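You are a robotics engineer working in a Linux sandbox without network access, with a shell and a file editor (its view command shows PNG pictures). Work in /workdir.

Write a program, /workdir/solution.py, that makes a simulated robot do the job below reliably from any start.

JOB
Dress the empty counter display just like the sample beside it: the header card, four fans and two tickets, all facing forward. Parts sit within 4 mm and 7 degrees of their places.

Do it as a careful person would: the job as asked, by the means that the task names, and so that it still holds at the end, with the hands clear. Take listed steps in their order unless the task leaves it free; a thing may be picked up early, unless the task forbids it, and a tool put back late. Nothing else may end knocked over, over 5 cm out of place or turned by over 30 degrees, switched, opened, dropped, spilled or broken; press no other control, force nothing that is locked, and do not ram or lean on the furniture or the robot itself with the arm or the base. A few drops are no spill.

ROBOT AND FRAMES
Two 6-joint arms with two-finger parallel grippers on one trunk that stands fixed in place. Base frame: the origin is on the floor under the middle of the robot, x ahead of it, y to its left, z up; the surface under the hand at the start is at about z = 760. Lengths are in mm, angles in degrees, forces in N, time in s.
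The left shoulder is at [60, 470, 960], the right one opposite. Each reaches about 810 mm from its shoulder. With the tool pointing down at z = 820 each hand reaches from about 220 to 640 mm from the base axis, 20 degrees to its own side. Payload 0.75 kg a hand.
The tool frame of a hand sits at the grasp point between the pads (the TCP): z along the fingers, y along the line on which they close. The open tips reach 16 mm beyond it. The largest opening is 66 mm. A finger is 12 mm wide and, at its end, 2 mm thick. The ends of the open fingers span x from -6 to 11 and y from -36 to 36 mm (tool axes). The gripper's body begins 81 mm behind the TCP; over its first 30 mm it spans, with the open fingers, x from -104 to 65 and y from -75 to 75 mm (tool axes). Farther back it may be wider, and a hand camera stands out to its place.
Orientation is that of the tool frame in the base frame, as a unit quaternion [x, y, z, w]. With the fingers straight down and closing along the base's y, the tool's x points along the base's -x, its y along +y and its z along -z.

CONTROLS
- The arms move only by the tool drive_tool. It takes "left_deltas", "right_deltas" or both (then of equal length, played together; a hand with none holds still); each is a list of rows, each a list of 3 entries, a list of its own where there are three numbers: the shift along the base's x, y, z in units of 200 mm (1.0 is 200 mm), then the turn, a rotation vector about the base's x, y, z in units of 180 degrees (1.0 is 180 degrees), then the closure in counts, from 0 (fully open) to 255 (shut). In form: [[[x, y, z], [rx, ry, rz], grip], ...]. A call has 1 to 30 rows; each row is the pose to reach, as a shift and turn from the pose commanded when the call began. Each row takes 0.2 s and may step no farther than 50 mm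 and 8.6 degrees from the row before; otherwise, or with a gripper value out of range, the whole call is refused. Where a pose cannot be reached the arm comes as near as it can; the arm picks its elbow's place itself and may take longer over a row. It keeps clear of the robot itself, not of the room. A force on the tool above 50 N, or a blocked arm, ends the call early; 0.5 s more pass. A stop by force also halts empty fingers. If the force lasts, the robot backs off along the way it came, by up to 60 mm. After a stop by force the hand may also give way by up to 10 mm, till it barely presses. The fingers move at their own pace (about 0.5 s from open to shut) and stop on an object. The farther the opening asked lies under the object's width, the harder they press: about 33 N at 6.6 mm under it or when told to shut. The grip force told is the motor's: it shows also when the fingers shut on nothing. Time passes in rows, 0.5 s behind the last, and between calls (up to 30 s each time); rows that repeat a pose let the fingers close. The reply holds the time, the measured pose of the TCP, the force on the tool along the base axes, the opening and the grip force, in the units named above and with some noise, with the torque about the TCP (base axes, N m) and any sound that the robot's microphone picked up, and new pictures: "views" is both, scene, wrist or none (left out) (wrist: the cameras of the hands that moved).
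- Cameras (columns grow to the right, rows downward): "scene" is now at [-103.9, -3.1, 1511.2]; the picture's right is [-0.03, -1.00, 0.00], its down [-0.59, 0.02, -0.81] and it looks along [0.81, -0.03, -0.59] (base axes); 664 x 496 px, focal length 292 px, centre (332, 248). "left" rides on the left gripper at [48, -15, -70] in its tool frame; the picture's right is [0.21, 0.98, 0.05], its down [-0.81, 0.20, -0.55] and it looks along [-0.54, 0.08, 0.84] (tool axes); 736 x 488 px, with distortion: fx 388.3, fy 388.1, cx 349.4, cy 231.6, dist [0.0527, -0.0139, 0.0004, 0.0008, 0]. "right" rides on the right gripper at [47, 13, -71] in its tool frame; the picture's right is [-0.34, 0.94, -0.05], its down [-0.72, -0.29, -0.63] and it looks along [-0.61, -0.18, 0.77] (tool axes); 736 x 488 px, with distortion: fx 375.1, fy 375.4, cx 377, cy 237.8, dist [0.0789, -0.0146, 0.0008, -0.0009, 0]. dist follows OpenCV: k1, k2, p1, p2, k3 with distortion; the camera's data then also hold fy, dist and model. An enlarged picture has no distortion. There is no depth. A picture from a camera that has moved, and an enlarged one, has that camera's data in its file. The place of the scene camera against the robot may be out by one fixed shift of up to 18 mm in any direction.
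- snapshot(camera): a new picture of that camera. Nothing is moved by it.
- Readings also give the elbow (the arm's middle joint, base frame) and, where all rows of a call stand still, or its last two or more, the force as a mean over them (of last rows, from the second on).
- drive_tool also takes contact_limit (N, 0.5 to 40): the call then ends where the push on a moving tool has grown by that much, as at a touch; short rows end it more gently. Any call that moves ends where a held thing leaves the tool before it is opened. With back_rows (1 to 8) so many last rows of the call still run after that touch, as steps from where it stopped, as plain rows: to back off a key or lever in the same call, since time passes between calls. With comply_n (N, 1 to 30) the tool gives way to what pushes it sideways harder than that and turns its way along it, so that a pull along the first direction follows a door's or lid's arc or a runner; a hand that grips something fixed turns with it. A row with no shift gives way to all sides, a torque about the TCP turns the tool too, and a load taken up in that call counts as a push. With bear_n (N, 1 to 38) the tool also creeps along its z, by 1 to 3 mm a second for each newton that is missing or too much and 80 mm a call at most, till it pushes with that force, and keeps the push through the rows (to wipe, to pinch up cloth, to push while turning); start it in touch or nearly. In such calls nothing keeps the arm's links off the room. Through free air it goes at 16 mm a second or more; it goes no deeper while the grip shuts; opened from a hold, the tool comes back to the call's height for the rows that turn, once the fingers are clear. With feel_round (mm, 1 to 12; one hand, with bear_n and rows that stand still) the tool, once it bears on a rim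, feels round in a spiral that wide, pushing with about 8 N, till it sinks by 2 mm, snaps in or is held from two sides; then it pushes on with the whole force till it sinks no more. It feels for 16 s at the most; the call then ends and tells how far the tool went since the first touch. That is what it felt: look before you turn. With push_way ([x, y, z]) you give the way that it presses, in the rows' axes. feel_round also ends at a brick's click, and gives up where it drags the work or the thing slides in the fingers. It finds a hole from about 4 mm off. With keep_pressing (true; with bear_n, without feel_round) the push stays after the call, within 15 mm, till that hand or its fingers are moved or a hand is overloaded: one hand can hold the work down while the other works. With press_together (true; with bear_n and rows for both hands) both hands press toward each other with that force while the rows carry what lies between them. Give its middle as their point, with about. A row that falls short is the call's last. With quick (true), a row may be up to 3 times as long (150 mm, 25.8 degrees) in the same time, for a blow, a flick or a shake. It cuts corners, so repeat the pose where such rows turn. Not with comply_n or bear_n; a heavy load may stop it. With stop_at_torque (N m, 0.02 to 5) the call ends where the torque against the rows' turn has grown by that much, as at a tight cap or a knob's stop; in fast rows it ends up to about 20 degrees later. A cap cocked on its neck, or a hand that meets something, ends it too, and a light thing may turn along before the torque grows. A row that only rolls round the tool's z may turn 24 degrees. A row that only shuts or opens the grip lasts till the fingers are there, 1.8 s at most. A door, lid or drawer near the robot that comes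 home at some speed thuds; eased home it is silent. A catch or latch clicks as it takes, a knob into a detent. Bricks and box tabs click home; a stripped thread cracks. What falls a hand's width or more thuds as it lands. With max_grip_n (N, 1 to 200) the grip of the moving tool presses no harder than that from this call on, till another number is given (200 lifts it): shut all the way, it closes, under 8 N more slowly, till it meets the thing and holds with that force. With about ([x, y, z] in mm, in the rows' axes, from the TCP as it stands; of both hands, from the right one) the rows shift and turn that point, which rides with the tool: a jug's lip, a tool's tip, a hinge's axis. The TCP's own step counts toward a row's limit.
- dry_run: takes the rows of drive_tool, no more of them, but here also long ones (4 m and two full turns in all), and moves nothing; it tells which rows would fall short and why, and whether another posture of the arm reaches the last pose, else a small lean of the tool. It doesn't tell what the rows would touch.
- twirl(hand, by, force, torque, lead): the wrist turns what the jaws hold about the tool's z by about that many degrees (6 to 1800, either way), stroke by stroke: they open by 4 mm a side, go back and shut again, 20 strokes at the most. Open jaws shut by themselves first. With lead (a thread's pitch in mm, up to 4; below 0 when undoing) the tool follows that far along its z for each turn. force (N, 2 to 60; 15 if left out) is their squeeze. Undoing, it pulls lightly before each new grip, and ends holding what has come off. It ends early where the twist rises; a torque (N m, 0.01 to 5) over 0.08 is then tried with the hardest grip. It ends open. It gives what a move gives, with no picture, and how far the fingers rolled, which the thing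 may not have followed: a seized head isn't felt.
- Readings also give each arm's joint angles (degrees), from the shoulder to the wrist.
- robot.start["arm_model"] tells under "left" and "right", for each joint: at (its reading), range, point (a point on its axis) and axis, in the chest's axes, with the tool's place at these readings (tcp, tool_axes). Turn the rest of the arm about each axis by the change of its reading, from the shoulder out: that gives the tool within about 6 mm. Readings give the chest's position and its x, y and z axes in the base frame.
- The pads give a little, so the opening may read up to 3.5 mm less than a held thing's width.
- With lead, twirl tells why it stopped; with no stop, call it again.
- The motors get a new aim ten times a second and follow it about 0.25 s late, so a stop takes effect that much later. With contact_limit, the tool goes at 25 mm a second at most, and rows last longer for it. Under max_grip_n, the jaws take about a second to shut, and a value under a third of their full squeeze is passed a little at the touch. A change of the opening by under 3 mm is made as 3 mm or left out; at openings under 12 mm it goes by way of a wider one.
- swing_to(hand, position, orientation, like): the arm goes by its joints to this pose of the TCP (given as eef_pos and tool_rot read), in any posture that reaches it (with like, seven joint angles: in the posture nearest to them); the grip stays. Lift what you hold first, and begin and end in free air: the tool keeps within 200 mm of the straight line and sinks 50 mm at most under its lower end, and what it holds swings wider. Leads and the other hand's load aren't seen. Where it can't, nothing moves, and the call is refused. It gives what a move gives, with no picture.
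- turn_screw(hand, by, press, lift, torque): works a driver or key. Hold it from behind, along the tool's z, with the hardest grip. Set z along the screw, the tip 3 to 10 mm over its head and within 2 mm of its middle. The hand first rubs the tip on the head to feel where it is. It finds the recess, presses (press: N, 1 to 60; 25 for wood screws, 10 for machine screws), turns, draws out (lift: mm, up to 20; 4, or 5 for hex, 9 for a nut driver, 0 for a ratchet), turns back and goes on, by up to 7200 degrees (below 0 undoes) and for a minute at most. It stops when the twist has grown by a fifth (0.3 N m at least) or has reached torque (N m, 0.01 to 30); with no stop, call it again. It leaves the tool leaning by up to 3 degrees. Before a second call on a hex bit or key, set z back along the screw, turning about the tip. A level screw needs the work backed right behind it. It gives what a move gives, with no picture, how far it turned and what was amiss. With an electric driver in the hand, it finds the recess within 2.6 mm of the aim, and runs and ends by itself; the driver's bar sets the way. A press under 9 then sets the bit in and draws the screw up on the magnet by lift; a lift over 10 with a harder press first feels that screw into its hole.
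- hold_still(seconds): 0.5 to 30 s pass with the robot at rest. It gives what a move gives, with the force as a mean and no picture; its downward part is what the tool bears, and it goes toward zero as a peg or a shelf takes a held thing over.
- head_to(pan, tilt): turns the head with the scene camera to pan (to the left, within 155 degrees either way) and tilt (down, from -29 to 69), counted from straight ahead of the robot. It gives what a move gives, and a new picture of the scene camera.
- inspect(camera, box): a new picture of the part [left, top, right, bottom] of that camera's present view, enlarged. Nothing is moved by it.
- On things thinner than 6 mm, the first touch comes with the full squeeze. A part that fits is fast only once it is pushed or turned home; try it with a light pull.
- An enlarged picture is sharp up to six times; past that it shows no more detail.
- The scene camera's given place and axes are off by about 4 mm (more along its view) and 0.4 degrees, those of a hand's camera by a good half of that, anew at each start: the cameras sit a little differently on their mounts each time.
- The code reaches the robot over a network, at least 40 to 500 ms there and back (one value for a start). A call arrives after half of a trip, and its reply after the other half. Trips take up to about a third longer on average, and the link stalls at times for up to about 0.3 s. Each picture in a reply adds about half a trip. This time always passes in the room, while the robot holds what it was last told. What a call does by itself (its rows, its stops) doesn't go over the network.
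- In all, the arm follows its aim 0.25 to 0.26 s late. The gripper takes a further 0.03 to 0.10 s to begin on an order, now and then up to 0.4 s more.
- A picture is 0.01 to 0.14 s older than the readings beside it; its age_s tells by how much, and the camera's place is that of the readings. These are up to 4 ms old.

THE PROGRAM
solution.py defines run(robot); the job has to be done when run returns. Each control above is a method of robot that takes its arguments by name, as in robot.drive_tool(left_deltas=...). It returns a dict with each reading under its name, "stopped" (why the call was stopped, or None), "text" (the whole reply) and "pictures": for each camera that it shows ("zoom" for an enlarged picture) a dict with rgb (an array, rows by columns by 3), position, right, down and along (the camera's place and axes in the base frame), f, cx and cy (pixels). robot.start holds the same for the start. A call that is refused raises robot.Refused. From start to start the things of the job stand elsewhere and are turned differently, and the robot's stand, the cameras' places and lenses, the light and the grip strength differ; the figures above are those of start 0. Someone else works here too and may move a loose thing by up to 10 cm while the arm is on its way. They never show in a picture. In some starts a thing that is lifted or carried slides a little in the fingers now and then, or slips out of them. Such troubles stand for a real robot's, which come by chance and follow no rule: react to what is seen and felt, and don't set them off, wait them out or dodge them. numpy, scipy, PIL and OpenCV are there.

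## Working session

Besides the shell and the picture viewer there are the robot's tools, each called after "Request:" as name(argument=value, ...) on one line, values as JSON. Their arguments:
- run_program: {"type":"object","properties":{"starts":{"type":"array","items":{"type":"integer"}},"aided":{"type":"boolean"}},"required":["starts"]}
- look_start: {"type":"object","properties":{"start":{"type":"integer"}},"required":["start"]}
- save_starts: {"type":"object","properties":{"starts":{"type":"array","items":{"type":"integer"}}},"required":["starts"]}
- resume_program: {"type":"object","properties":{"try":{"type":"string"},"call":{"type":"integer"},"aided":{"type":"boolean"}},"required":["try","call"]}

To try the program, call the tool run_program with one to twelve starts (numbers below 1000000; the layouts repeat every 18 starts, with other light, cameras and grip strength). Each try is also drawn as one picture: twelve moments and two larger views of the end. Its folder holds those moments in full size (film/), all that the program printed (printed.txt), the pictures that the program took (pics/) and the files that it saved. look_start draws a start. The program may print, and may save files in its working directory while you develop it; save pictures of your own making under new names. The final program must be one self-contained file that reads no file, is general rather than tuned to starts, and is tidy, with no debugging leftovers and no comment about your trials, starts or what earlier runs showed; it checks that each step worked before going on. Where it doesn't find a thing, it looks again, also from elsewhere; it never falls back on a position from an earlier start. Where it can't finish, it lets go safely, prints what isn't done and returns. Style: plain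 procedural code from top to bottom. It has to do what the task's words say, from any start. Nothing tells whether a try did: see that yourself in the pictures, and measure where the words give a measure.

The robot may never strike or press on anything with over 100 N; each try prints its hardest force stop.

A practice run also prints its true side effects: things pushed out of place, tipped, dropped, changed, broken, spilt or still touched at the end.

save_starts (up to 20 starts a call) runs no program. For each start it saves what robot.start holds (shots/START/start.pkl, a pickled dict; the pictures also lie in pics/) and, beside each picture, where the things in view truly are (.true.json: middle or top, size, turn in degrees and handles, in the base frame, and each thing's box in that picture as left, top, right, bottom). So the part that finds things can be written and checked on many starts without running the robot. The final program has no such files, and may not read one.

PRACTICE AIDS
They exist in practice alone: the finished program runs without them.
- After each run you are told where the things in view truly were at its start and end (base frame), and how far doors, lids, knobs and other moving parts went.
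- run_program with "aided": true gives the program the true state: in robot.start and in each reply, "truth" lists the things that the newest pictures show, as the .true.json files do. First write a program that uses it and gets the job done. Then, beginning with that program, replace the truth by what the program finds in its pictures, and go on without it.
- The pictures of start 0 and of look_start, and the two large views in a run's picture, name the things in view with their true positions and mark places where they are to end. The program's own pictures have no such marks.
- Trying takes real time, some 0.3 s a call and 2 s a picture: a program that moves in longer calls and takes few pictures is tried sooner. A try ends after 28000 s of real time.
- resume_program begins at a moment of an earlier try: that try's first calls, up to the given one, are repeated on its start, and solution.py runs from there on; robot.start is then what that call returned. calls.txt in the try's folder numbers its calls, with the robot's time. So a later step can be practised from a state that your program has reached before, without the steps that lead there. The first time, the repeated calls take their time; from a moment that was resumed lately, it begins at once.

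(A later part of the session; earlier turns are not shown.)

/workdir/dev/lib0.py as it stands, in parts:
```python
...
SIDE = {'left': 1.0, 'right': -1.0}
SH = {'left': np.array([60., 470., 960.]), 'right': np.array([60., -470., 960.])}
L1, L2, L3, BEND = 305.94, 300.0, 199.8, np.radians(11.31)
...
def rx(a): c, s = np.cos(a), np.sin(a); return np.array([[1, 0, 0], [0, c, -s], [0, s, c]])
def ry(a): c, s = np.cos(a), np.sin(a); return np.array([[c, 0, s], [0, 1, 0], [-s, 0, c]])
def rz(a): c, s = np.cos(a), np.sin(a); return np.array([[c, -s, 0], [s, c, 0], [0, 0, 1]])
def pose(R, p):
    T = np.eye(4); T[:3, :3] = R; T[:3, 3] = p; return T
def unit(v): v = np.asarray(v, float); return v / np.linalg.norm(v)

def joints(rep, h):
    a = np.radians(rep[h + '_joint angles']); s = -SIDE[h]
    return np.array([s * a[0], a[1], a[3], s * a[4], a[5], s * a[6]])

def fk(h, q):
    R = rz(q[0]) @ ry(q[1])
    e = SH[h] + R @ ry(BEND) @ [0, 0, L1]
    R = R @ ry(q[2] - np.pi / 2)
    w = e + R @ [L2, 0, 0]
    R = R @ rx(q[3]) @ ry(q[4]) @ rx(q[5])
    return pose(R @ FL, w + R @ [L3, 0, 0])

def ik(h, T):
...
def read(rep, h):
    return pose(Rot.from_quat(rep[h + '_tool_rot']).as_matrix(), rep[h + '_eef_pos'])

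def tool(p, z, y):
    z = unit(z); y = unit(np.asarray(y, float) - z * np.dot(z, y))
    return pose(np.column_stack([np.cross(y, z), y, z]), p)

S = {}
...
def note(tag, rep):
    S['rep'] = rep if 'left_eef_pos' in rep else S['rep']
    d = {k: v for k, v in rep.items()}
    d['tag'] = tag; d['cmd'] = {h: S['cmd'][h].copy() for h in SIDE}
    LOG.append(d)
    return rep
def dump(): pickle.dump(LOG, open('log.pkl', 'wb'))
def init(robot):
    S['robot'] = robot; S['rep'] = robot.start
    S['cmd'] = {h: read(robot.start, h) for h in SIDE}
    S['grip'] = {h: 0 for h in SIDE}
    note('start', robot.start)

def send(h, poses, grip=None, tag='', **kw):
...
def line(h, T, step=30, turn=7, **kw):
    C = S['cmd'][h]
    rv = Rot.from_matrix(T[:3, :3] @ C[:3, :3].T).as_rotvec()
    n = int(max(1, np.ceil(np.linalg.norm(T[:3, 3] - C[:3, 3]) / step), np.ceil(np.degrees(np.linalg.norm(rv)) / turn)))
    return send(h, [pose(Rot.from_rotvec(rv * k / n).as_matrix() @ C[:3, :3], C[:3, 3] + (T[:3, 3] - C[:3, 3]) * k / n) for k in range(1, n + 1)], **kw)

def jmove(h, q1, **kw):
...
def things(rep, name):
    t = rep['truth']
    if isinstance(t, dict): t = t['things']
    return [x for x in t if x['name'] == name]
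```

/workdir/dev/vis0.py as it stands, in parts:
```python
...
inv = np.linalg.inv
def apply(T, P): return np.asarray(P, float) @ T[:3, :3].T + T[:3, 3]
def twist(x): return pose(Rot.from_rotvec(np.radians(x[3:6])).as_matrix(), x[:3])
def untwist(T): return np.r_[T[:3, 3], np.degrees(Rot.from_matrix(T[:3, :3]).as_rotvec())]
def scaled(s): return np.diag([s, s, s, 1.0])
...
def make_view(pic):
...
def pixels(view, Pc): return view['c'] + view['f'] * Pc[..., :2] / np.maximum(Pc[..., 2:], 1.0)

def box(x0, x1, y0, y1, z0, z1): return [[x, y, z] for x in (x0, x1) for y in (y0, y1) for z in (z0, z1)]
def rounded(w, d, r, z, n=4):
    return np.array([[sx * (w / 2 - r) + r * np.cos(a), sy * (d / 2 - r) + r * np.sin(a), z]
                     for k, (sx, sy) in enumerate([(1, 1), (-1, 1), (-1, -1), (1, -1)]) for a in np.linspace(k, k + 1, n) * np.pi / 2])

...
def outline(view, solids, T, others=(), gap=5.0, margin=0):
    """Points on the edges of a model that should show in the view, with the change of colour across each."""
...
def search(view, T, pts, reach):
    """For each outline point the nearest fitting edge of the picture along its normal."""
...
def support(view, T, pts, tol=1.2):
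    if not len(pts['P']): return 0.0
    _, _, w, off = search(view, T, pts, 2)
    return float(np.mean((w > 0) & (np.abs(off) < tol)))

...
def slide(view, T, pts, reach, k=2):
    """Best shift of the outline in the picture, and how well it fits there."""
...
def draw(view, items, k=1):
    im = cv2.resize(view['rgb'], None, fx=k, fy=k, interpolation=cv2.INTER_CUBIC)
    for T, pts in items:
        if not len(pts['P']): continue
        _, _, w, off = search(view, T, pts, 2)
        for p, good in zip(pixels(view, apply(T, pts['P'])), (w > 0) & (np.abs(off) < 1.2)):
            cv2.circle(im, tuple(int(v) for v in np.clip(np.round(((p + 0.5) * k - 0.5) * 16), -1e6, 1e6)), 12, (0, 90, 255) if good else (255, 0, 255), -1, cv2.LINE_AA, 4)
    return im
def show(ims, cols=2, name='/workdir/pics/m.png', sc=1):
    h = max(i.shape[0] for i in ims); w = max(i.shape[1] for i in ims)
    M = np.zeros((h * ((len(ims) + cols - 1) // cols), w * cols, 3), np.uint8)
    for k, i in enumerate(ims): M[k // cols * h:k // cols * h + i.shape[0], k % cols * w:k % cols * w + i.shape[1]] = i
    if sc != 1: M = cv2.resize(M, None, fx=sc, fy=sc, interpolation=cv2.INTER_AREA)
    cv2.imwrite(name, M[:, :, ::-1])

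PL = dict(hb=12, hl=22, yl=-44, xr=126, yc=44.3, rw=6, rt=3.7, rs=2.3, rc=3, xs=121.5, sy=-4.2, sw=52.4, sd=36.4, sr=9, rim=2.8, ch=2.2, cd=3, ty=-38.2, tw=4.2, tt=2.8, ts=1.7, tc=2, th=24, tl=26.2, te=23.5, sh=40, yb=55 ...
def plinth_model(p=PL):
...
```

```bash
cd /workdir/dev && cat > t4.py <<'E'
exec(open('lib0.py').read()); exec(open('vis0.py').read())
L=pickle.load(open('../runs/007_start2/log.pkl','rb'))
print([r['tag'] for r in L if r['tag']])
H=[r['pictures']['zoom']['rgb'] for r in L if r['tag']=='hand']
F=[r['pictures']['left']['rgb'] for r in L if r['tag']=='finger']
print([r['left_grip_width'] for r in L if r['tag']=='finger'])
g=lambda im:((im/255.)**0.6*255).astype(np.uint8)
show([g(i) for i in [H[0],H[2],H[3],H[-1],F[1],F[2]]])
E
python3 t4.py
```

```text
['start', 'head', 'plinth', 'rest', 'card', 'sample', 'fan', 'fan', 'fan', 'fan', 'viewleftplinth', 'zleftplinth', 'viewleftplinth', 'zleftplinth', 'viewleftplinth', 'zleftplinth', 'viewleftplinth', 'zleftplinth', 'viewleftplinth', 'zleftplinth', 'viewleftfan', 'zleftfan', 'viewleftfan', 'zleftfan', 'viewleftfan', 'zleftfan', 'viewleftfan', 'zleftfan', 'viewrightplinth', 'zrightplinth', 'viewrightplinth', 'zrightplinth', 'viewrightplinth', 'zrightplinth', 'viewrightrest', 'zrightrest', 'viewrightrest', 'zrightrest', 'viewrightrest', 'zrightrest', 'viewrightrest', 'zrightrest', 'finger', 'hand', 'finger', 'hand', 'finger', 'hand', 'finger', 'hand', 'finger', 'hand', 'finger', 'hand', 'finger', 'hand', 'finger', 'hand', 'finger', 'hand']
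[65.9, 32.9, 0.0, 65.6, 32.7, 0.0, 65.9, 32.9, 0.0]
```

View /workdir/pics/m.png

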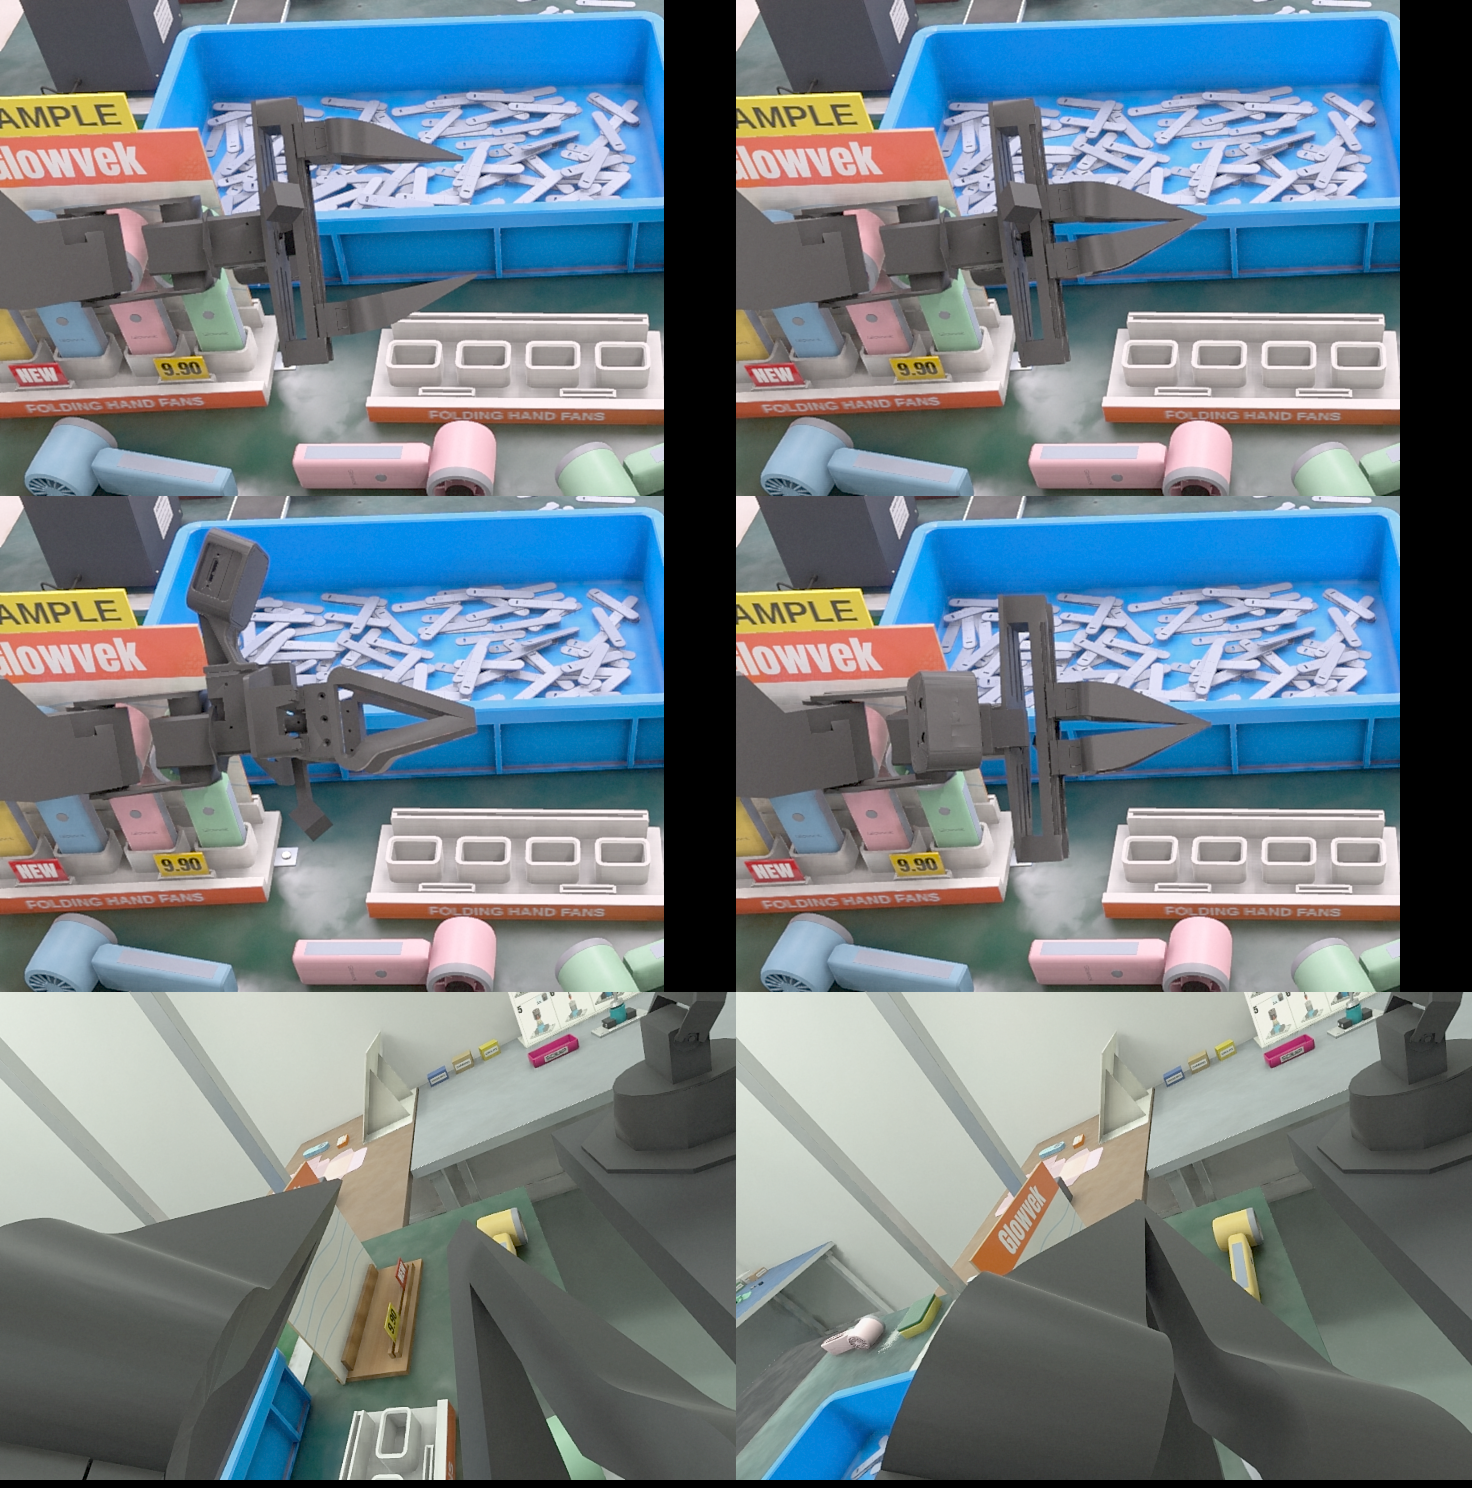

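```bash
cd /workdir/dev && cat > t4.py <<'E'
exec(open('lib0.py').read()); exec(open('vis0.py').read())
L=pickle.load(open('../runs/007_start2/log.pkl','rb'))
g=lambda t:[r['pictures']['zoom']['rgb'] for r in L if r['tag']==t]
show(g('zleftplinth')[:2]+g('zleftfan')[:3]+g('zrightrest')[:3]+g('card'),3,sc=0.9)
E
python3 t4.py
```

```text
(no output)
```

View /workdir/pics/m.png

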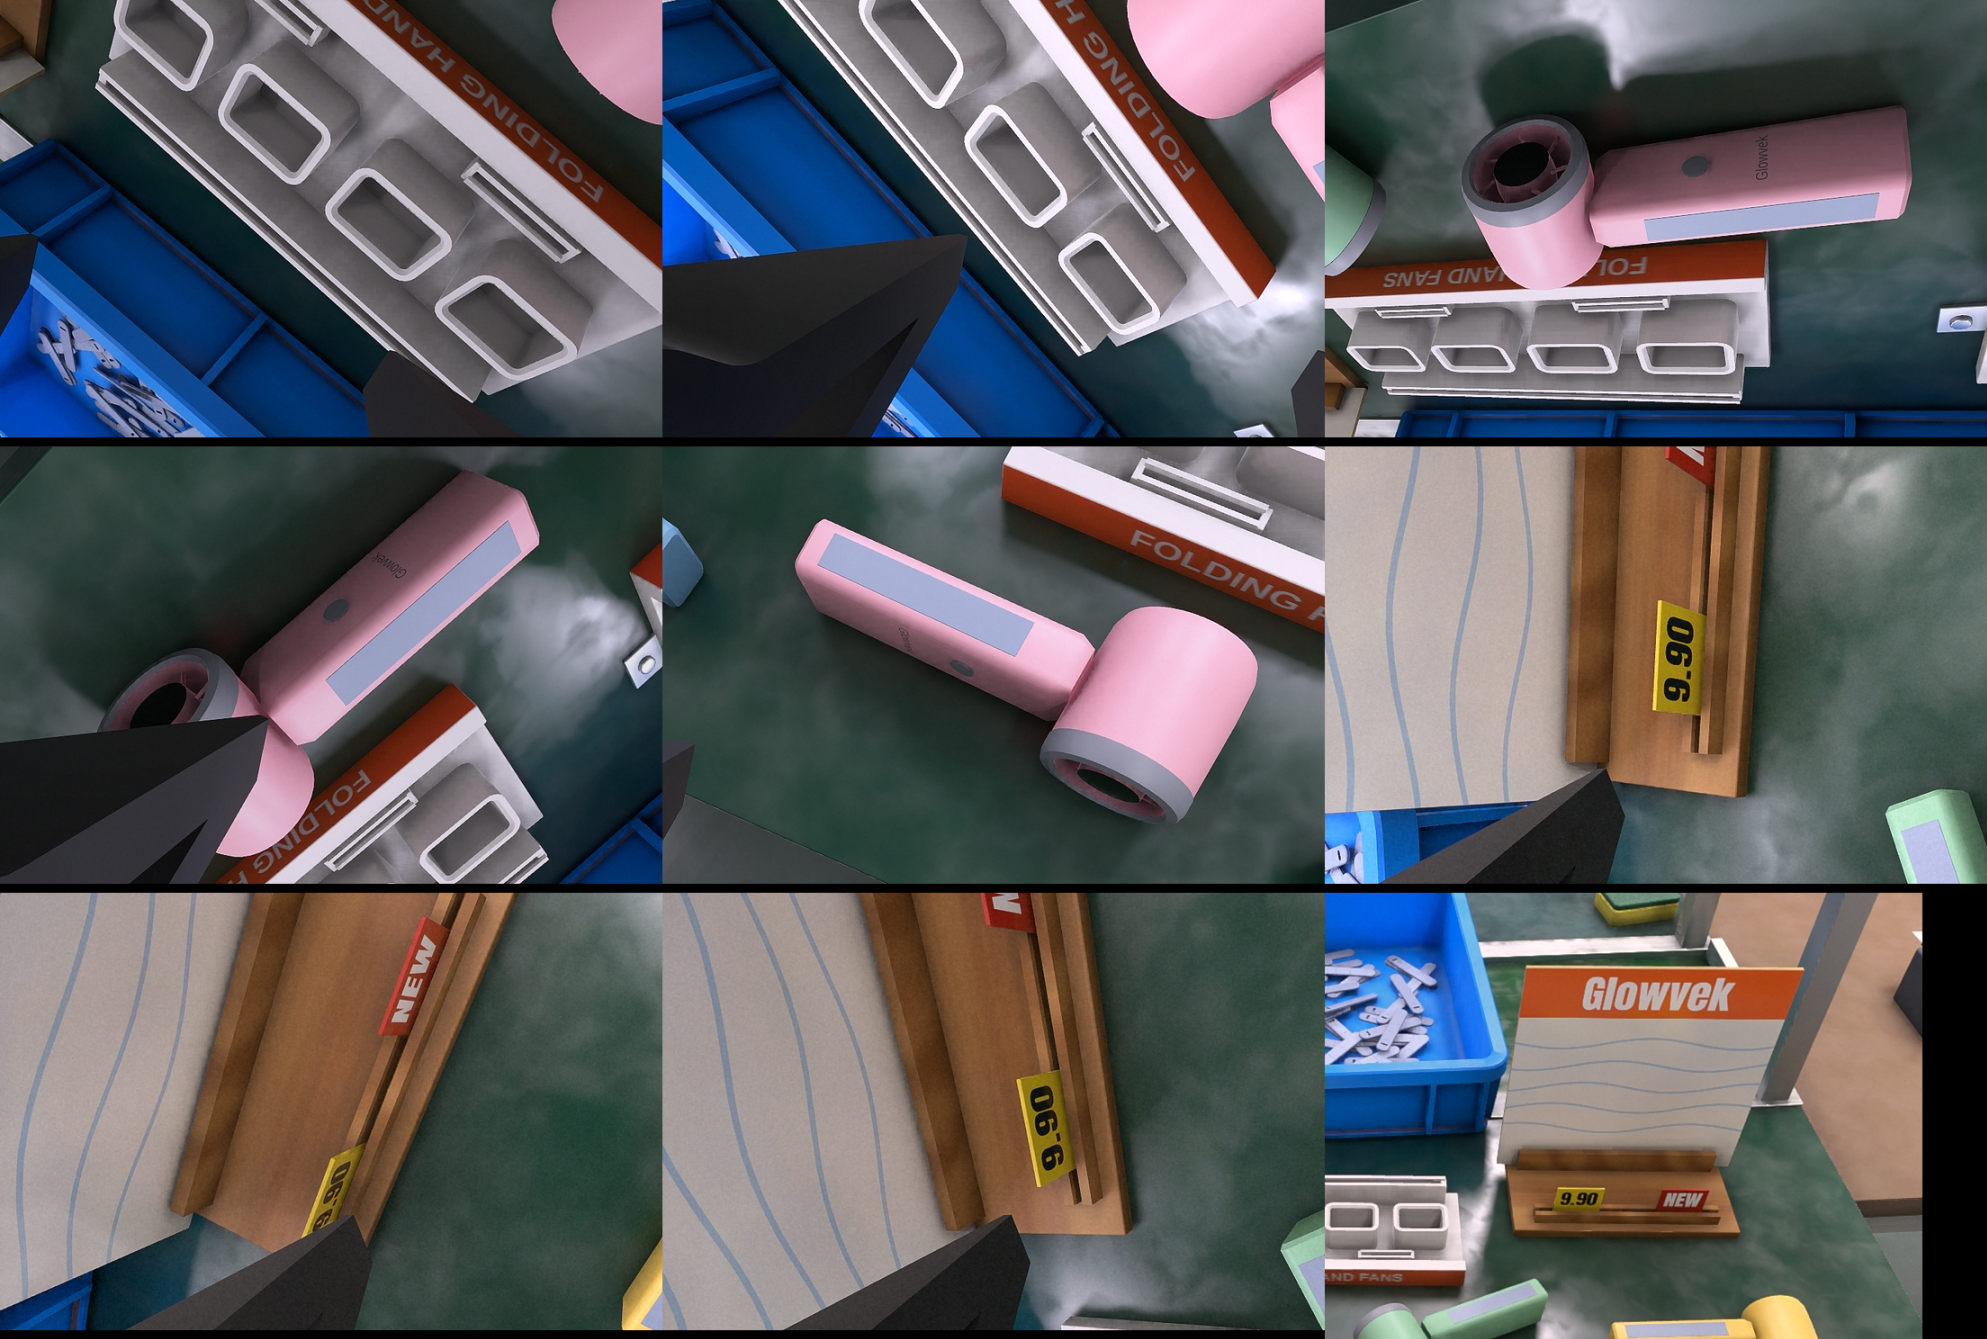

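```bash
cd /workdir/dev && cat > shape.py <<'E'
exec(open('lib0.py').read()); exec(open('vis0.py').read())
np.set_printoptions(precision=2,suppress=True,linewidth=160)
def coarse(v,M,T0,reach=70,rolls=range(-9,10,3),ks=(0.95,1,1.05),others=()):
    c=apply(T0,np.mean([s['points'].mean(0) for s in M],0)); best=None
    pts=outline(v,M,T0,margin=40)
    for roll in rolls:
      for k in ks:
        R=Rot.from_rotvec(unit(c)*np.radians(roll)).as_matrix()
        T=pose(R,c*(k-1))@T0
        d,sc=slide(v,T,pts,reach)
        if best is None or sc>best[0]:
            u=unit(np.r_[(pixels(v,c)+d-v['c'])/v['f'],1])
            best=(sc,pose(Rot.from_rotvec(np.cross(unit(c),u)).as_matrix(),[0,0,0])@T)
    return best[1]
def bundle(fn,p,free,obs,rounds=((6,4),(4,3),(3,2),(2,2),(2,1.5))):
    global solid
    real=solid; p=dict(p); p0=dict(p)
    def ends(M,p):
        global solid
        solid=lambda P,*a,**k:np.array(P,float)
        Q=fn(p); solid=real
        return np.concatenate([q[s['edges'][:,0]] for q,s in zip(Q,M)]),np.concatenate([q[s['edges'][:,1]] for q,s in zip(Q,M)])
    X=np.zeros((len(obs),6)) 
    for i,o in enumerate(obs): X[i]=untwist(inv(o['T0'])@o['T'])
    for rr in rounds:
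        M=fn(p); PT=[outline(o['v'],M,o['T0']@twist(x)) for o,x in zip(obs,X)]
        for reach in rr:
            AB=ends(M,p); dAB=[ends(M,{**p,k:p[k]+1e-3}) for k in free]
            n=len(free)+X.size; Js=[];rs=[];ws=[]
            for i,(o,pts) in enumerate(zip(obs,PT)):
                f=lambda ab:ab[0][pts['e']]+(ab[1]-ab[0])[pts['e']]*pts['t'][:,None]
                pts['P']=f(AB); T=o['T0']@twist(X[i]); v=o['v']
                _,nn,w,off=search(v,T,pts,reach); uv=pixels(v,apply(T,pts['P']))
                J=np.zeros((len(off),n))
                for j,ab in enumerate(dAB): J[:,j]=((pixels(v,apply(T,f(ab)))-uv)*nn).sum(1)*1e3
                for j in range(6): J[:,len(free)+6*i+j]=((pixels(v,apply(o['T0']@twist(X[i]+1e-3*np.eye(6)[j]),pts['P']))-uv)*nn).sum(1)*1e3
                Js.append(J);rs.append(off);ws.append(w)
            J,r,w=map(np.concatenate,(Js,rs,ws)); dx=np.zeros(n)
            sig=np.r_[np.ones(len(free))*2,np.concatenate([o['sig'] for o in obs])]; cur=np.r_[[p[k]-p0[k] for k in free],X.ravel()]
            for s in (reach,reach/2,reach/3,reach/4):
                wt=0.3*w/(1+((r-J@dx)/s)**2)**1.5
                dx=np.linalg.solve(J.T@(J*wt[:,None])+np.diag(sig**-2.),J.T@(wt*r)-cur/sig**2)
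            for j,k in enumerate(free): p[k]+=dx[j]
            X+=dx[len(free):].reshape(-1,6)
    M=fn(p)
    for o,x in zip(obs,X):
        o['T']=o['T0']@twist(x); o['pts']=outline(o['v'],M,o['T']); o['x']=x
    print({k:round(float(a),2) for k,a in p.items()}); print([round(support(o['v'],o['T'],o['pts']),2) for o in obs])
    return p
def mkobs(pic,M,W,scene,**kw):
    v=make_view(pic); T0=inv(v['T'])@W
    T=coarse(v,M,T0,**({'rolls':[0],'ks':(.98,1,1.02)} if scene else kw))
    return dict(v=v,T0=T0,T=T,sig=np.array([12,12,12,.4,.4,.6]) if scene else np.array([15,15,15,4,4,4.]))
FN=dict(w=40,d=24,r=3,c0=3,h0=3,h1=110,h2=118,c1=3,R=28,zc=145,y0=-31,y1=-22,y2=30,sw=7,s0=10,s1=95,bz=75,br=5.5,ri=21,cb=1.5,cf=1.5)
def fan_model(p=FN,col=(190,125,140)):
    g=type('o',(),p); G=(115,115,125)
    disc=lambda r,y,z,n=32:[[r*np.cos(a),y,z+r*np.sin(a)] for a in np.arange(n)*2*np.pi/n]
    return [solid(np.concatenate([rounded(g.w-2*c,g.d-2*c,g.r,z,3) for c,z in [(g.c0,0),(0,g.h0),(0,g.h1),(g.c1,g.h2)]]),col),
      solid(disc(g.R,g.y1,g.zc)+disc(g.R,g.y2-g.cb,g.zc)+disc(g.R-g.cb,g.y2,g.zc),col),
      solid(disc(g.R,g.y1,g.zc)+disc(g.R,g.y0+g.cf,g.zc)+disc(g.R-g.cf,g.y0,g.zc),G),
      solid(disc(g.ri,g.y0-.1,g.zc,24)+disc(g.ri,g.y0+1,g.zc,24),(35,30,30)),
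      solid(box(-g.w/2-.1,g.w/2+.1,-g.sw,g.sw,g.s0,g.s1),G),
      solid(disc(g.br,-g.d/2-.3,g.bz,10)+disc(g.br,0,g.bz,10),G)]
RS=dict(hb=10,xa=100,ya0=30,ya1=37.5,ha=34,xb=90,yb=-38,gb=1.6,wb=6.5,hc=20,yc=40,lean=1,band=185,t1=-50,t2=50,ty1=-38,ty2=-38,ct=1.5,tt=1,tw=22.5,th=52,cw=120,ch=245,cx=0)
def rest_model(p=RS):
    g=type('o',(),p); W=(110,70,35); T=(175,120,75)
    card=lambda z0,z1,e:[[g.cx+x,g.yc+y+g.lean*(z-127)/57.3,z] for x in(-g.cw,g.cw) for y in(-g.ct-e,g.ct-e) for z in (z0,z1)]
    return [solid(box(-110,110,-55,55,0,g.hb),W,T),solid(box(-g.xa,g.xa,g.ya0,g.ya1,g.hb,g.ha),W,T),
      solid(box(-g.xb,g.xb,g.yb-g.wb,g.yb-g.gb,g.hb,g.hc),W,T),solid(box(-g.xb,g.xb,g.yb+g.gb,g.yb+g.wb,g.hb,g.hc),W,T),
      solid(card(10,g.band+10,0),(195,188,175)),solid(card(g.band+10,g.ch,0),(215,85,35),(250,230,180)),
      solid(box(g.t1-g.tw,g.t1+g.tw,g.ty1-g.tt,g.ty1+g.tt,10,g.th),(185,160,20)),solid(box(g.t2-g.tw,g.t2+g.tw,g.ty2-g.tt,g.ty2+g.tt,10,g.th),(160,30,25))]
def flat(P,n): return pose(rz(np.radians(P['yaw'])),[*P['centre'][:2],P['foot_top_z'][0]])@scaled(P['size'][0]/n)
def fanpose(f):
    return pose(rz(np.radians(f['yaw']))@ry(np.radians(86.8)),f['centre'])@scaled(f['size'][2]/173.5)@pose(np.eye(3),[0,0,-86.7])
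E
cat > t5.py <<'E'
exec(open('shape.py').read())
L=pickle.load(open('../runs/007_start2/log.pkl','rb')); L1_=pickle.load(open('../runs/004_start1/log.pkl','rb'))
g=lambda L,t,c='zoom':[r['pictures'][c] for r in L if r['tag']==t]
hd=lambda L:[r for r in L if r['tag']=='head'][0]
M=plinth_model(); obs=[]
W=flat(things(hd(L),'display plinth')[0],280); W1=flat(things(hd(L1_),'display plinth')[0],280)
obs=[mkobs(g(L,'plinth')[0],M,W,1),mkobs(g(L1_,'plinth')[0],M,W1,1)]+[mkobs(p,M,W,0) for p in g(L,'zleftplinth')+g(L,'zrightplinth')+g(L,'zleftfan')[:1]]+[mkobs(p,M,W1,0,rolls=range(-12,13,2),ks=(.9,.95,1,1.05,1.1)) for p in g(L1_,'view','left')]
bundle(plinth_model,{**PL,'yb':54},[k for k in PL if k!='sh'],obs)
print(obs[0]['x'],obs[1]['x'])
ims=[draw(o['v'],[(o['T'],o['pts'])]) for o in (obs[2],obs[-2])]
M=fan_model(); F=things(hd(L),'display fan')
obs=[mkobs(g(L,'fan')[2],M,fanpose(F[2]),1)]+[mkobs(p,M,fanpose(F[2]),0) for p in g(L,'zleftfan')]
bundle(fan_model,FN,[k for k in FN if k not in('zc',)],obs); print(obs[0]['x'])
ims+=[draw(o['v'],[(o['T'],o['pts'])]) for o in (obs[1],obs[3])]
M=rest_model(); W=flat(things(L[0],'card rest')[0],220)
obs=[mkobs(p,M,W,1) for p in g(L,'rest')+g(L,'card')]+[mkobs(p,M,W,0) for p in g(L,'zrightrest')+g(L,'viewrightrest','right')]
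bundle(rest_model,RS,list(RS),obs); print(obs[0]['x'])
ims+=[draw(o['v'],[(o['T'],o['pts'])]) for o in (obs[1],obs[2])]
show(ims,3,sc=0.9)
E
python3 t5.py
```

```text
{'hb': 11.49, 'hl': 23.33, 'yl': -43.38, 'xr': 125.54, 'yc': 44.22, 'rw': 6.49, 'rt': 3.18, 'rs': 2.37, 'rc': 1.57, 'xs': 121.09, 'sy': -3.79, 'sw': 51.56, 'sd': 35.54, 'sr': 7.39, 'rim': 3.14, 'ch': 2.01, 'cd': 2.05, 'ty': -37.67, 'tw': 4.46, 'tt': 2.23, 'ts': 1.36, 'tc': 1.52, 'th': 25.71, 'tl': 26.19, 'te': 23.42, 'sh': 40.0, 'yb': 55.44}
[0.95, 0.97, 0.9, 0.97, 0.86, 0.96, 0.86, 0.92, 0.9, 0.89, 0.93, 0.73, 0.82, 0.9]
[ 2.3  -1.22  8.43 -0.19 -0.14  0.23] [ 2.1  -1.59 21.93 -0.21 -0.19 -0.65]
{'w': 39.6, 'd': 24.05, 'r': 4.28, 'c0': 1.68, 'h0': 2.0, 'h1': 111.17, 'h2': 117.76, 'c1': 2.15, 'R': 27.94, 'zc': 145.0, 'y0': -29.5, 'y1': -20.87, 'y2': 29.46, 'sw': 7.04, 's0': 9.8, 's1': 94.74, 'bz': 74.63, 'br': 5.94, 'ri': 22.05, 'cb': 2.49, 'cf': 1.33}
[0.84, 0.72, 0.64, 0.83, 0.8]
[-6.52  0.23  1.6  -0.08 -0.03  0.08]
{'hb': 9.0, 'xa': 100.32, 'ya0': 27.71, 'ya1': 37.43, 'ha': 33.15, 'xb': 90.13, 'yb': -38.69, 'gb': 1.43, 'wb': 6.72, 'hc': 21.15, 'yc': 40.94, 'lean': 1.45, 'band': 183.11, 't1': -50.12, 't2': 50.16, 'ty1': -37.91, 'ty2': -37.89, 'ct': 2.11, 'tt': 0.99, 'tw': 22.48, 'th': 51.26, 'cw': 119.89, 'ch': 244.63, 'cx': -0.01}
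[0.93, 0.95, 0.95, 0.87, 0.91, 0.98, 0.89, 0.81, 0.75, 0.91]
[ 2.53 -0.69  8.62 -0.08 -0.14  0.03]
```

View /workdir/pics/m.png

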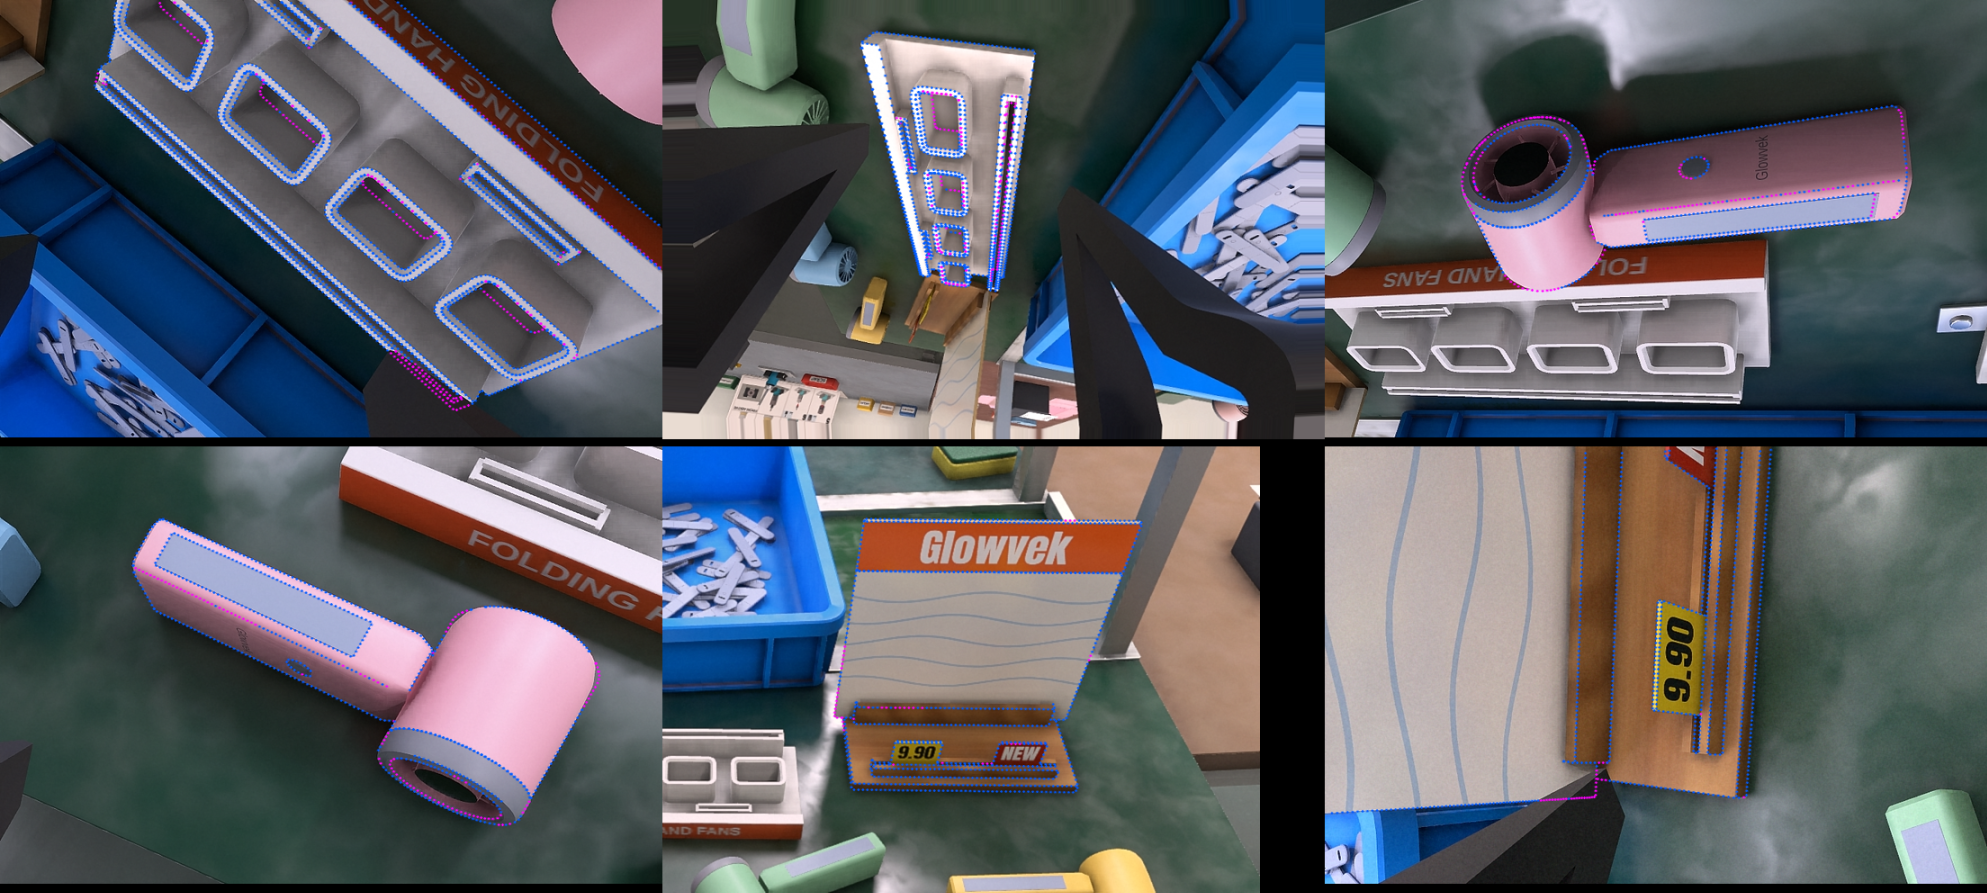

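```bash
cd /workdir/dev && sed -i "s/^PL = dict.*/PL = dict(hb=11.8, hl=23.7, yl=-43.3, xr=125.5, yc=44.1, rw=6.4, rt=3.25, rs=2.4, rc=1.6, xs=121.2, sy=-3.9, sw=51.5, sd=35.5, sr=7.4, rim=3.1, ch=2, cd=2, ty=-37.8, tw=4.4, tt=2.3, ts=1.4, tc=1.5, th=26, tl=26.2, te=23.4, sh=40, yb=55.2)/" vis0.py && python3 t3.py >/dev/null; cat > t6.py <<'E'
exec(open('shape.py').read())
D=pickle.load(open('cal.pkl','rb'))
def chain(h,q):
    R0=rz(q[0]); R1=R0@ry(q[1]); e=SH[h]+R1@ry(BEND)@[0,0,L1]; R2=R1@ry(q[2]-np.pi/2); w=e+R2@[L2,0,0]; R3=R2@rx(q[3]); R4=R3@ry(q[4]); R5=R4@rx(q[5])
    ax=[np.array([0,0,1.]),R0[:,1],R0[:,1],R2[:,0],R3[:,1],R4[:,0]]; pt=[SH[h],SH[h],e,w,w,w]
    ms=[(1,.79,SH[h]+R1@[20,0,226]),(2,.32,e+R2@[105,0,0]),(3,.41,e+R2@[250,0,0]),(4,.115,w+R4@[46,0,10]),(5,.85,w+R5@[100,0,10])]
    tau=np.array([sum(ax[j]@np.cross(c-pt[j],[0,0,-9.81e-3*m]) for k,m,c in ms if k>=j) for j in range(6)])
    return tau
for st in D:
  for h in SIDE:
    O=[o for o in D[st] if o['h']==h and o['sup']>0.68]
    if len(O)<8: continue
    for o in O:
        o['R']=read(o['rep'],h); qm=joints(o['rep'],h); o['q']=min(ik(h,o['R']),key=lambda a:np.abs(a-qm).sum()); o['tau']=chain(h,o['q'])
        o['qc']=min(ik(h,o['rep']['cmd'][h]),key=lambda a:np.abs(a-qm).sum()); o['M']=inv(o['R'])@o['Tc']
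    def res(x,mode,raw=False):
        out=[]
        for o in O:
            dq=x[:6].copy()
            if 'c' in mode: dq+=x[6:12]*o['tau']
            if 'b' in mode: dq+=x[12:18]*np.tanh(o['tau']/0.03)
            if 'd' in mode: dq+=x[18:24]*np.sign(o['qc']-o['q'])
            C=fk(h,o['q']+np.radians(dq))@o['M']@twist(x[24:30])
            T=inv(C)@o['W']@twist(x[30:36])
            e=untwist(inv(o['T'])@T)
            out.append(e if raw else e/[1,1,1,.25,.25,.25])
        if raw: return np.array(out)
        return np.r_[np.concatenate(out),x/np.r_[[3]*6,[1,.3,.3,3,3,10],[1]*12,[2]*3,[.25]*3,[2,2,2,.2,.2,.4]]]
    print('==',st,h,len(O))
    for mode in ('o','c','cb','cbd'):
        r=least_squares(res,np.zeros(36),args=(mode,),loss='soft_l1'); x=r.x
        print(mode,'rms',np.sqrt((res(x,mode,True)**2).mean(0)))
    print('  off',x[:6],'comp',x[6:12],'\n  back',x[12:18],'dir',x[18:24],'\n  mount',x[24:30],'pl',x[30:])
    print('  cmd-q abs mean',np.degrees(np.abs([o['qc']-o['q'] for o in O]).mean(0)),'max',np.degrees(np.abs([o['qc']-o['q'] for o in O]).max(0)))
E
python3 t6.py
```

```text
== 1 left 18
o rms [0.37 0.57 0.63 0.47 0.16 0.08]
c rms [0.3  0.49 0.67 0.45 0.14 0.07]
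cb rms [0.3  0.48 0.67 0.45 0.14 0.07]
cbd rms [0.29 0.43 0.71 0.44 0.14 0.08]
  off [ 1.9  -1.57  0.96 -5.4  -0.31 -4.12] comp [-0.    0.05 -0.07  0.38 -0.03 -2.29] 
  back [ 0.   -0.16  0.1  -0.01 -0.03 -0.  ] dir [ 0.02  0.03  0.02  0.06  0.03 -0.  ] 
  mount [ 1.66 -2.44  1.48  0.03  0.14  0.05] pl [ 0.19  0.94  4.54 -0.15  0.2  -0.31]
  cmd-q abs mean [0.47 1.5  1.51 1.09 1.54 0.73] max [1.2  2.53 2.81 2.23 3.4  1.92]Traceback (most recent call last):
  File "/workdir/dev/t6.py", line 14, in <module>
    o['R']=read(o['rep'],h); qm=joints(o['rep'],h); o['q']=min(ik(h,o['R']),key=lambda a:np.abs(a-qm).sum()); o['tau']=chain(h,o['q'])
                                                           ~~~^^^^^^^^^^^^^^^^^^^^^^^^^^^^^^^^^^^^^^^^^^^^^^
ValueError: min() iterable argument is empty
```

```bash
cd /workdir/dev && sed -i "s/^D=pickle/LIM*=1.03\nD=pickle/" t6.py && python3 t6.py | tail -n +10
```

```text
Traceback (most recent call last):
  File "/workdir/dev/t6.py", line 15, in <module>
    o['R']=read(o['rep'],h); qm=joints(o['rep'],h); o['q']=min(ik(h,o['R']),key=lambda a:np.abs(a-qm).sum()); o['tau']=chain(h,o['q'])
                                                           ~~~^^^^^^^^^^^^^^^^^^^^^^^^^^^^^^^^^^^^^^^^^^^^^^
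ValueError: min() iterable argument is empty
```

```bash
cd /workdir/dev && sed -i "s/and o\['sup'\]>0.68\]/and o['sup']>0.68 and ik(h,read(o['rep'],h)) and ik(h,o['rep']['cmd'][h])]/" t6.py && python3 t6.py | tail -n +10
```

```text
== 2 left 21
o rms [0.33 0.39 0.47 0.22 0.17 0.08]
c rms [0.32 0.39 0.47 0.22 0.16 0.08]
cb rms [0.28 0.39 0.49 0.22 0.16 0.08]
cbd rms [0.26 0.32 0.55 0.21 0.15 0.08]
  off [ 0.13  0.02 -0.08 -0.39  0.23 -1.73] comp [ 0.   -0.01 -0.02  0.09 -0.11 -0.27] 
  back [ 0.    0.   -0.01 -0.03  0.03  0.  ] dir [ 0.01 -0.   -0.01 -0.04 -0.03  0.02] 
  mount [ 0.08 -0.4   2.38 -0.18 -0.12 -0.08] pl [ 0.05 -0.4   1.42  0.03  0.22  0.16]
  cmd-q abs mean [0.45 1.6  2.13 1.43 1.8  1.2 ] max [0.99 4.64 6.8  3.32 5.44 3.92]
== 2 right 14
o rms [0.41 0.36 0.51 0.47 0.17 0.07]
c rms [0.37 0.33 0.54 0.47 0.15 0.07]
cb rms [0.37 0.33 0.54 0.47 0.15 0.07]
cbd rms [0.31 0.33 0.57 0.46 0.14 0.07]
  off [ 0.05 -0.25  0.02 -0.27  0.26 -1.21] comp [ 0.    0.02 -0.03 -0.18  0.11  0.88] 
  back [-0.   -0.03  0.    0.01  0.04 -0.07] dir [ 0.03  0.   -0.02  0.03 -0.05  0.04] 
  mount [ 1.35 -0.49  3.    0.07 -0.03 -0.06] pl [ 1.06 -0.31  2.52 -0.11 -0.05  0.16]
  cmd-q abs mean [0.31 1.12 0.96 0.67 1.05 0.43] max [0.78 2.54 4.03 1.43 2.63 1.49]
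== 11 left 10
o rms [0.16 0.24 0.37 0.2  0.1  0.05]
c rms [0.17 0.23 0.34 0.2  0.11 0.05]
cb rms [0.17 0.22 0.34 0.2  0.11 0.05]
cbd rms [0.15 0.17 0.37 0.18 0.1  0.07]
  off [ 0.38  0.01  0.34 -0.81  0.27  1.8 ] comp [ 0.   -0.02 -0.07 -0.18 -0.29  1.06] 
  back [-0.    0.    0.04  0.01  0.03 -0.04] dir [-0.04 -0.01 -0.03 -0.06 -0.02  0.05] 
  mount [0.26 0.19 3.04 0.14 0.03 0.03] pl [-0.09  0.26  1.19 -0.17  0.04 -0.13]
  cmd-q abs mean [0.41 2.2  3.04 1.31 2.72 1.34] max [ 1.01  5.08 10.35  2.45  7.41  2.79]
== 11 right 10
o rms [0.52 0.55 0.62 0.52 0.19 0.06]
c rms [0.51 0.5  0.39 0.51 0.17 0.07]
cb rms [0.5  0.46 0.39 0.5  0.17 0.07]
cbd rms [0.42 0.48 0.3  0.49 0.18 0.08]
  off [ 0.26  0.6  -0.17 -1.02  0.64  2.62] comp [ 0.   -0.07 -0.05 -0.08  0.61  1.7 ] 
  back [ 0.    0.07 -0.02  0.08  0.07  0.02] dir [ 0.01 -0.06 -0.19  0.03 -0.16  0.07] 
  mount [ 0.82 -1.18  3.79  0.09 -0.01 -0.01] pl [-0.35 -0.04  1.91 -0.23 -0.09 -0.14]
  cmd-q abs mean [0.34 2.42 3.34 0.84 2.91 0.87] max [0.6  5.07 9.15 2.13 6.14 2.07]
```

```bash
cd /workdir/dev && cat > e4.py <<'E'
def run(robot):
    init(robot)
    P=things(robot.start,'display plinth')[0]
    for h in SIDE:
        C=S['cmd'][h].copy(); C[2,3]=max(C[2,3],1080)
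        line(h,C)
        r=jmove(h, np.radians([SIDE[h]*10,-45,110,0,100,0]))
    for h in SIDE:
        T=tool([470,SIDE[h]*50,960],[.3,-SIDE[h]*.7,-.7],[SIDE[h],0,0])
        jmove(h,T); q=min(ik(h,T),key=lambda a:np.abs(a-joints(S['rep'],h)).sum())
        for k in range(3): send(h,[T],tag='a'+h)
        for k in range(2): note('a'+h,robot.hold_still(seconds=5))
        for d in list(np.arange(1,9)*.3)+list(np.arange(7,-9,-1)*.3):
            send(h,[fk(h,q+np.radians(d)*np.array([1,1,-1,1,1,1]))],tag='a'+h)
        for k in range(2): note('a'+h,robot.hold_still(seconds=5))
        jmove(h, np.radians([SIDE[h]*10,-45,110,0,100,0]))
    h='left'; W=pose(rz(np.radians(P['yaw'])),[*P['centre'][:2],P['foot_top_z'][0]])
    T=W@tool([-96,-4,130],[0.2,0.1,-1],[0,1,0]); U=T.copy(); U[2,3]=1050
    send(h,[S['cmd'][h]],grip=255)
    jmove(h,W@tool([-96,-4,280],[0.6,0.4,-1],[0,1,0])); line(h,T)
    for k in range(3):
        C=S['cmd'][h].copy(); C[:3,3]+=T[:3,3]-read(S['rep'],h)[:3,3]; line(h,C)
    C=S['cmd'][h].copy(); C[2,3]-=86; r=line(h,C,contact_limit=10,views='wrist',tag='down')
    for k in range(7):
        C=S['cmd'][h].copy(); C[0,3]-=12; r=line(h,C,tag='pull'); print(r['left_eef_pos'],np.round(C[:3,3],1),r['left_ft_force'])
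    C=S['cmd'][h].copy(); C[2,3]-=40; r=line(h,C,contact_limit=6,step=4,tag='down'); print(r['text'][:700],r['stopped'])
    C=S['cmd'][h].copy(); C[2,3]+=80; r=line(h,C); print(r['left_eef_pos'],np.round(C[:3,3],1))
    dump()
E
cat lib0.py e4.py > ../solution.py
```

```text
(no output)
```

Request:
run_program(starts=[2], aided=true)

```text
start 2: the program ran to its end; ended at 139 s after 86 calls; force stops 0; side effects: none; picture: runs/008_start2/film.png
truly, at the start (base frame, mm): display plinth middle [494.0, -72.0, 787.0], turned -99.0 degrees; header card middle [548.0, -379.0, 892.0], turned -99.0 degrees; display fan middle [314.0, -387.0, 792.0], turned -99.0 degrees; display fan middle [413.0, 266.0, 792.0], turned 73.0 degrees; display fan middle [391.0, 45.0, 792.0], turned -100.0 degrees; display fan middle [357.0, -175.0, 792.0], turned 107.0 degrees; shelf ticket middle [465.0, -415.0, 798.0], turned -99.0 degrees; shelf ticket middle [480.0, -319.0, 798.0], turned -99.0 degrees; card rest middle [509.0, -373.0, 784.0], turned -99.0 degrees
truly, at the end (base frame, mm): display plinth middle [494.0, -72.0, 787.0], turned -99.0 degrees; header card middle [548.0, -379.0, 892.0], turned -99.0 degrees; display fan middle [314.0, -387.0, 792.0], turned -99.0 degrees; display fan middle [413.0, 266.0, 792.0], turned 73.0 degrees; display fan middle [391.0, 45.0, 792.0], turned -100.0 degrees; display fan middle [357.0, -175.0, 792.0], turned 107.0 degrees; shelf ticket middle [465.0, -415.0, 798.0], turned -99.0 degrees; shelf ticket middle [480.0, -319.0, 798.0], turned -99.0 degrees; trim strip middle [753.0, 33.0, 786.0], turned 78.0 degrees; trim strip middle [758.0, -9.0, 781.0], turned 83.0 degrees; trim strip middle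 [773.0, 7.0, 781.0], turned 172.0 degrees; trim strip middle [736.0, -157.0, 781.0], turned 111.0 degrees; trim strip middle [755.0, -124.0, 782.0], turned 127.0 degrees; trim strip middle [791.0, -56.0, 787.0], turned 161.0 degrees; trim strip middle [785.0, -76.0, 782.0], turned 114.0 degrees; trim strip middle [805.0, 28.0, 783.0], turned 144.0 degrees
truly, parts that move: carton flap turns from 0 (shut) to 150 (open) degrees: 125 at the start, 125 to 125 on the way, 125 at the end; carton flap turns from 0 (shut) to 150 (open) degrees: 125 at the start, 125 to 125 on the way, 125 at the end; carton flap turns from 0 (shut) to 150 (open) degrees: 125 at the start, 125 to 125 on the way, 125 at the end
STOPPED down stopped in row 1 (left hand): the force on the tool changed by as much as was asked; the commanded pose now lies on the row's line, as far along as the tool got
[491.4, 25.8, 850.8] [489.   26.1 850. ] [16.2, -15.4, -1.6]
[478.9, 25.0, 851.5] [477.   26.1 850. ] [17.2, -15.2, -2.0]
[467.5, 25.6, 853.0] [465.   26.1 850. ] [15.5, -14.3, -1.8]
[455.4, 24.5, 852.7] [453.   26.1 850. ] [14.0, -14.4, -1.8]
[443.9, 24.7, 854.0] [441.   26.1 850. ] [13.0, -13.4, -1.3]
[432.2, 24.5, 854.3] [429.   26.1 850. ] [12.8, -13.1, -1.2]
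[420.7, 23.8, 855.1] [417.   26.1 850. ] [10.9, -12.3, -1.8]
clock: 138.1
left_eef_pos: [421.6, 23.2, 837.7]
left_tool_rot: [0.751, 0.65, -0.056, 0.102]
left_ft_force: [4.1, -3.2, 2.6]
left_wrist_torque: [0.16, 0.09, -0.05]
left_grip_width: 0.0
left_gripper_force: 25.7
left_joint angles: [48.8, 44.1, 0.0, 65.7, 7.5, 58.6, -52.7]
left_elbow: [226.0, 280.9, 1134.0]
right_eef_pos: [214.0, -494.0, 1149.8]
right_tool_rot: [0.084, 0.987, -0.009, 0.135]
right_ft_force: [0.7, 0.2, 0.4]
right_wrist_torque: [0.02, 0.02, 0.0]
right_grip_width: 65.9
right_gripper_force: 0.1
right_joint angles: [-9.0, -44.8, 0.0, 109.7, 0.1, 99.6, 0.6]
right_elbow: [-107.1, -444.0, 1214.7]
left joints allow a turn about the tool's z of: [120.0, -220.0]
chest position: [0.1, -0.1,  None
[416.9, 26.3, 888.6] [417.   26.1 890. ]
```

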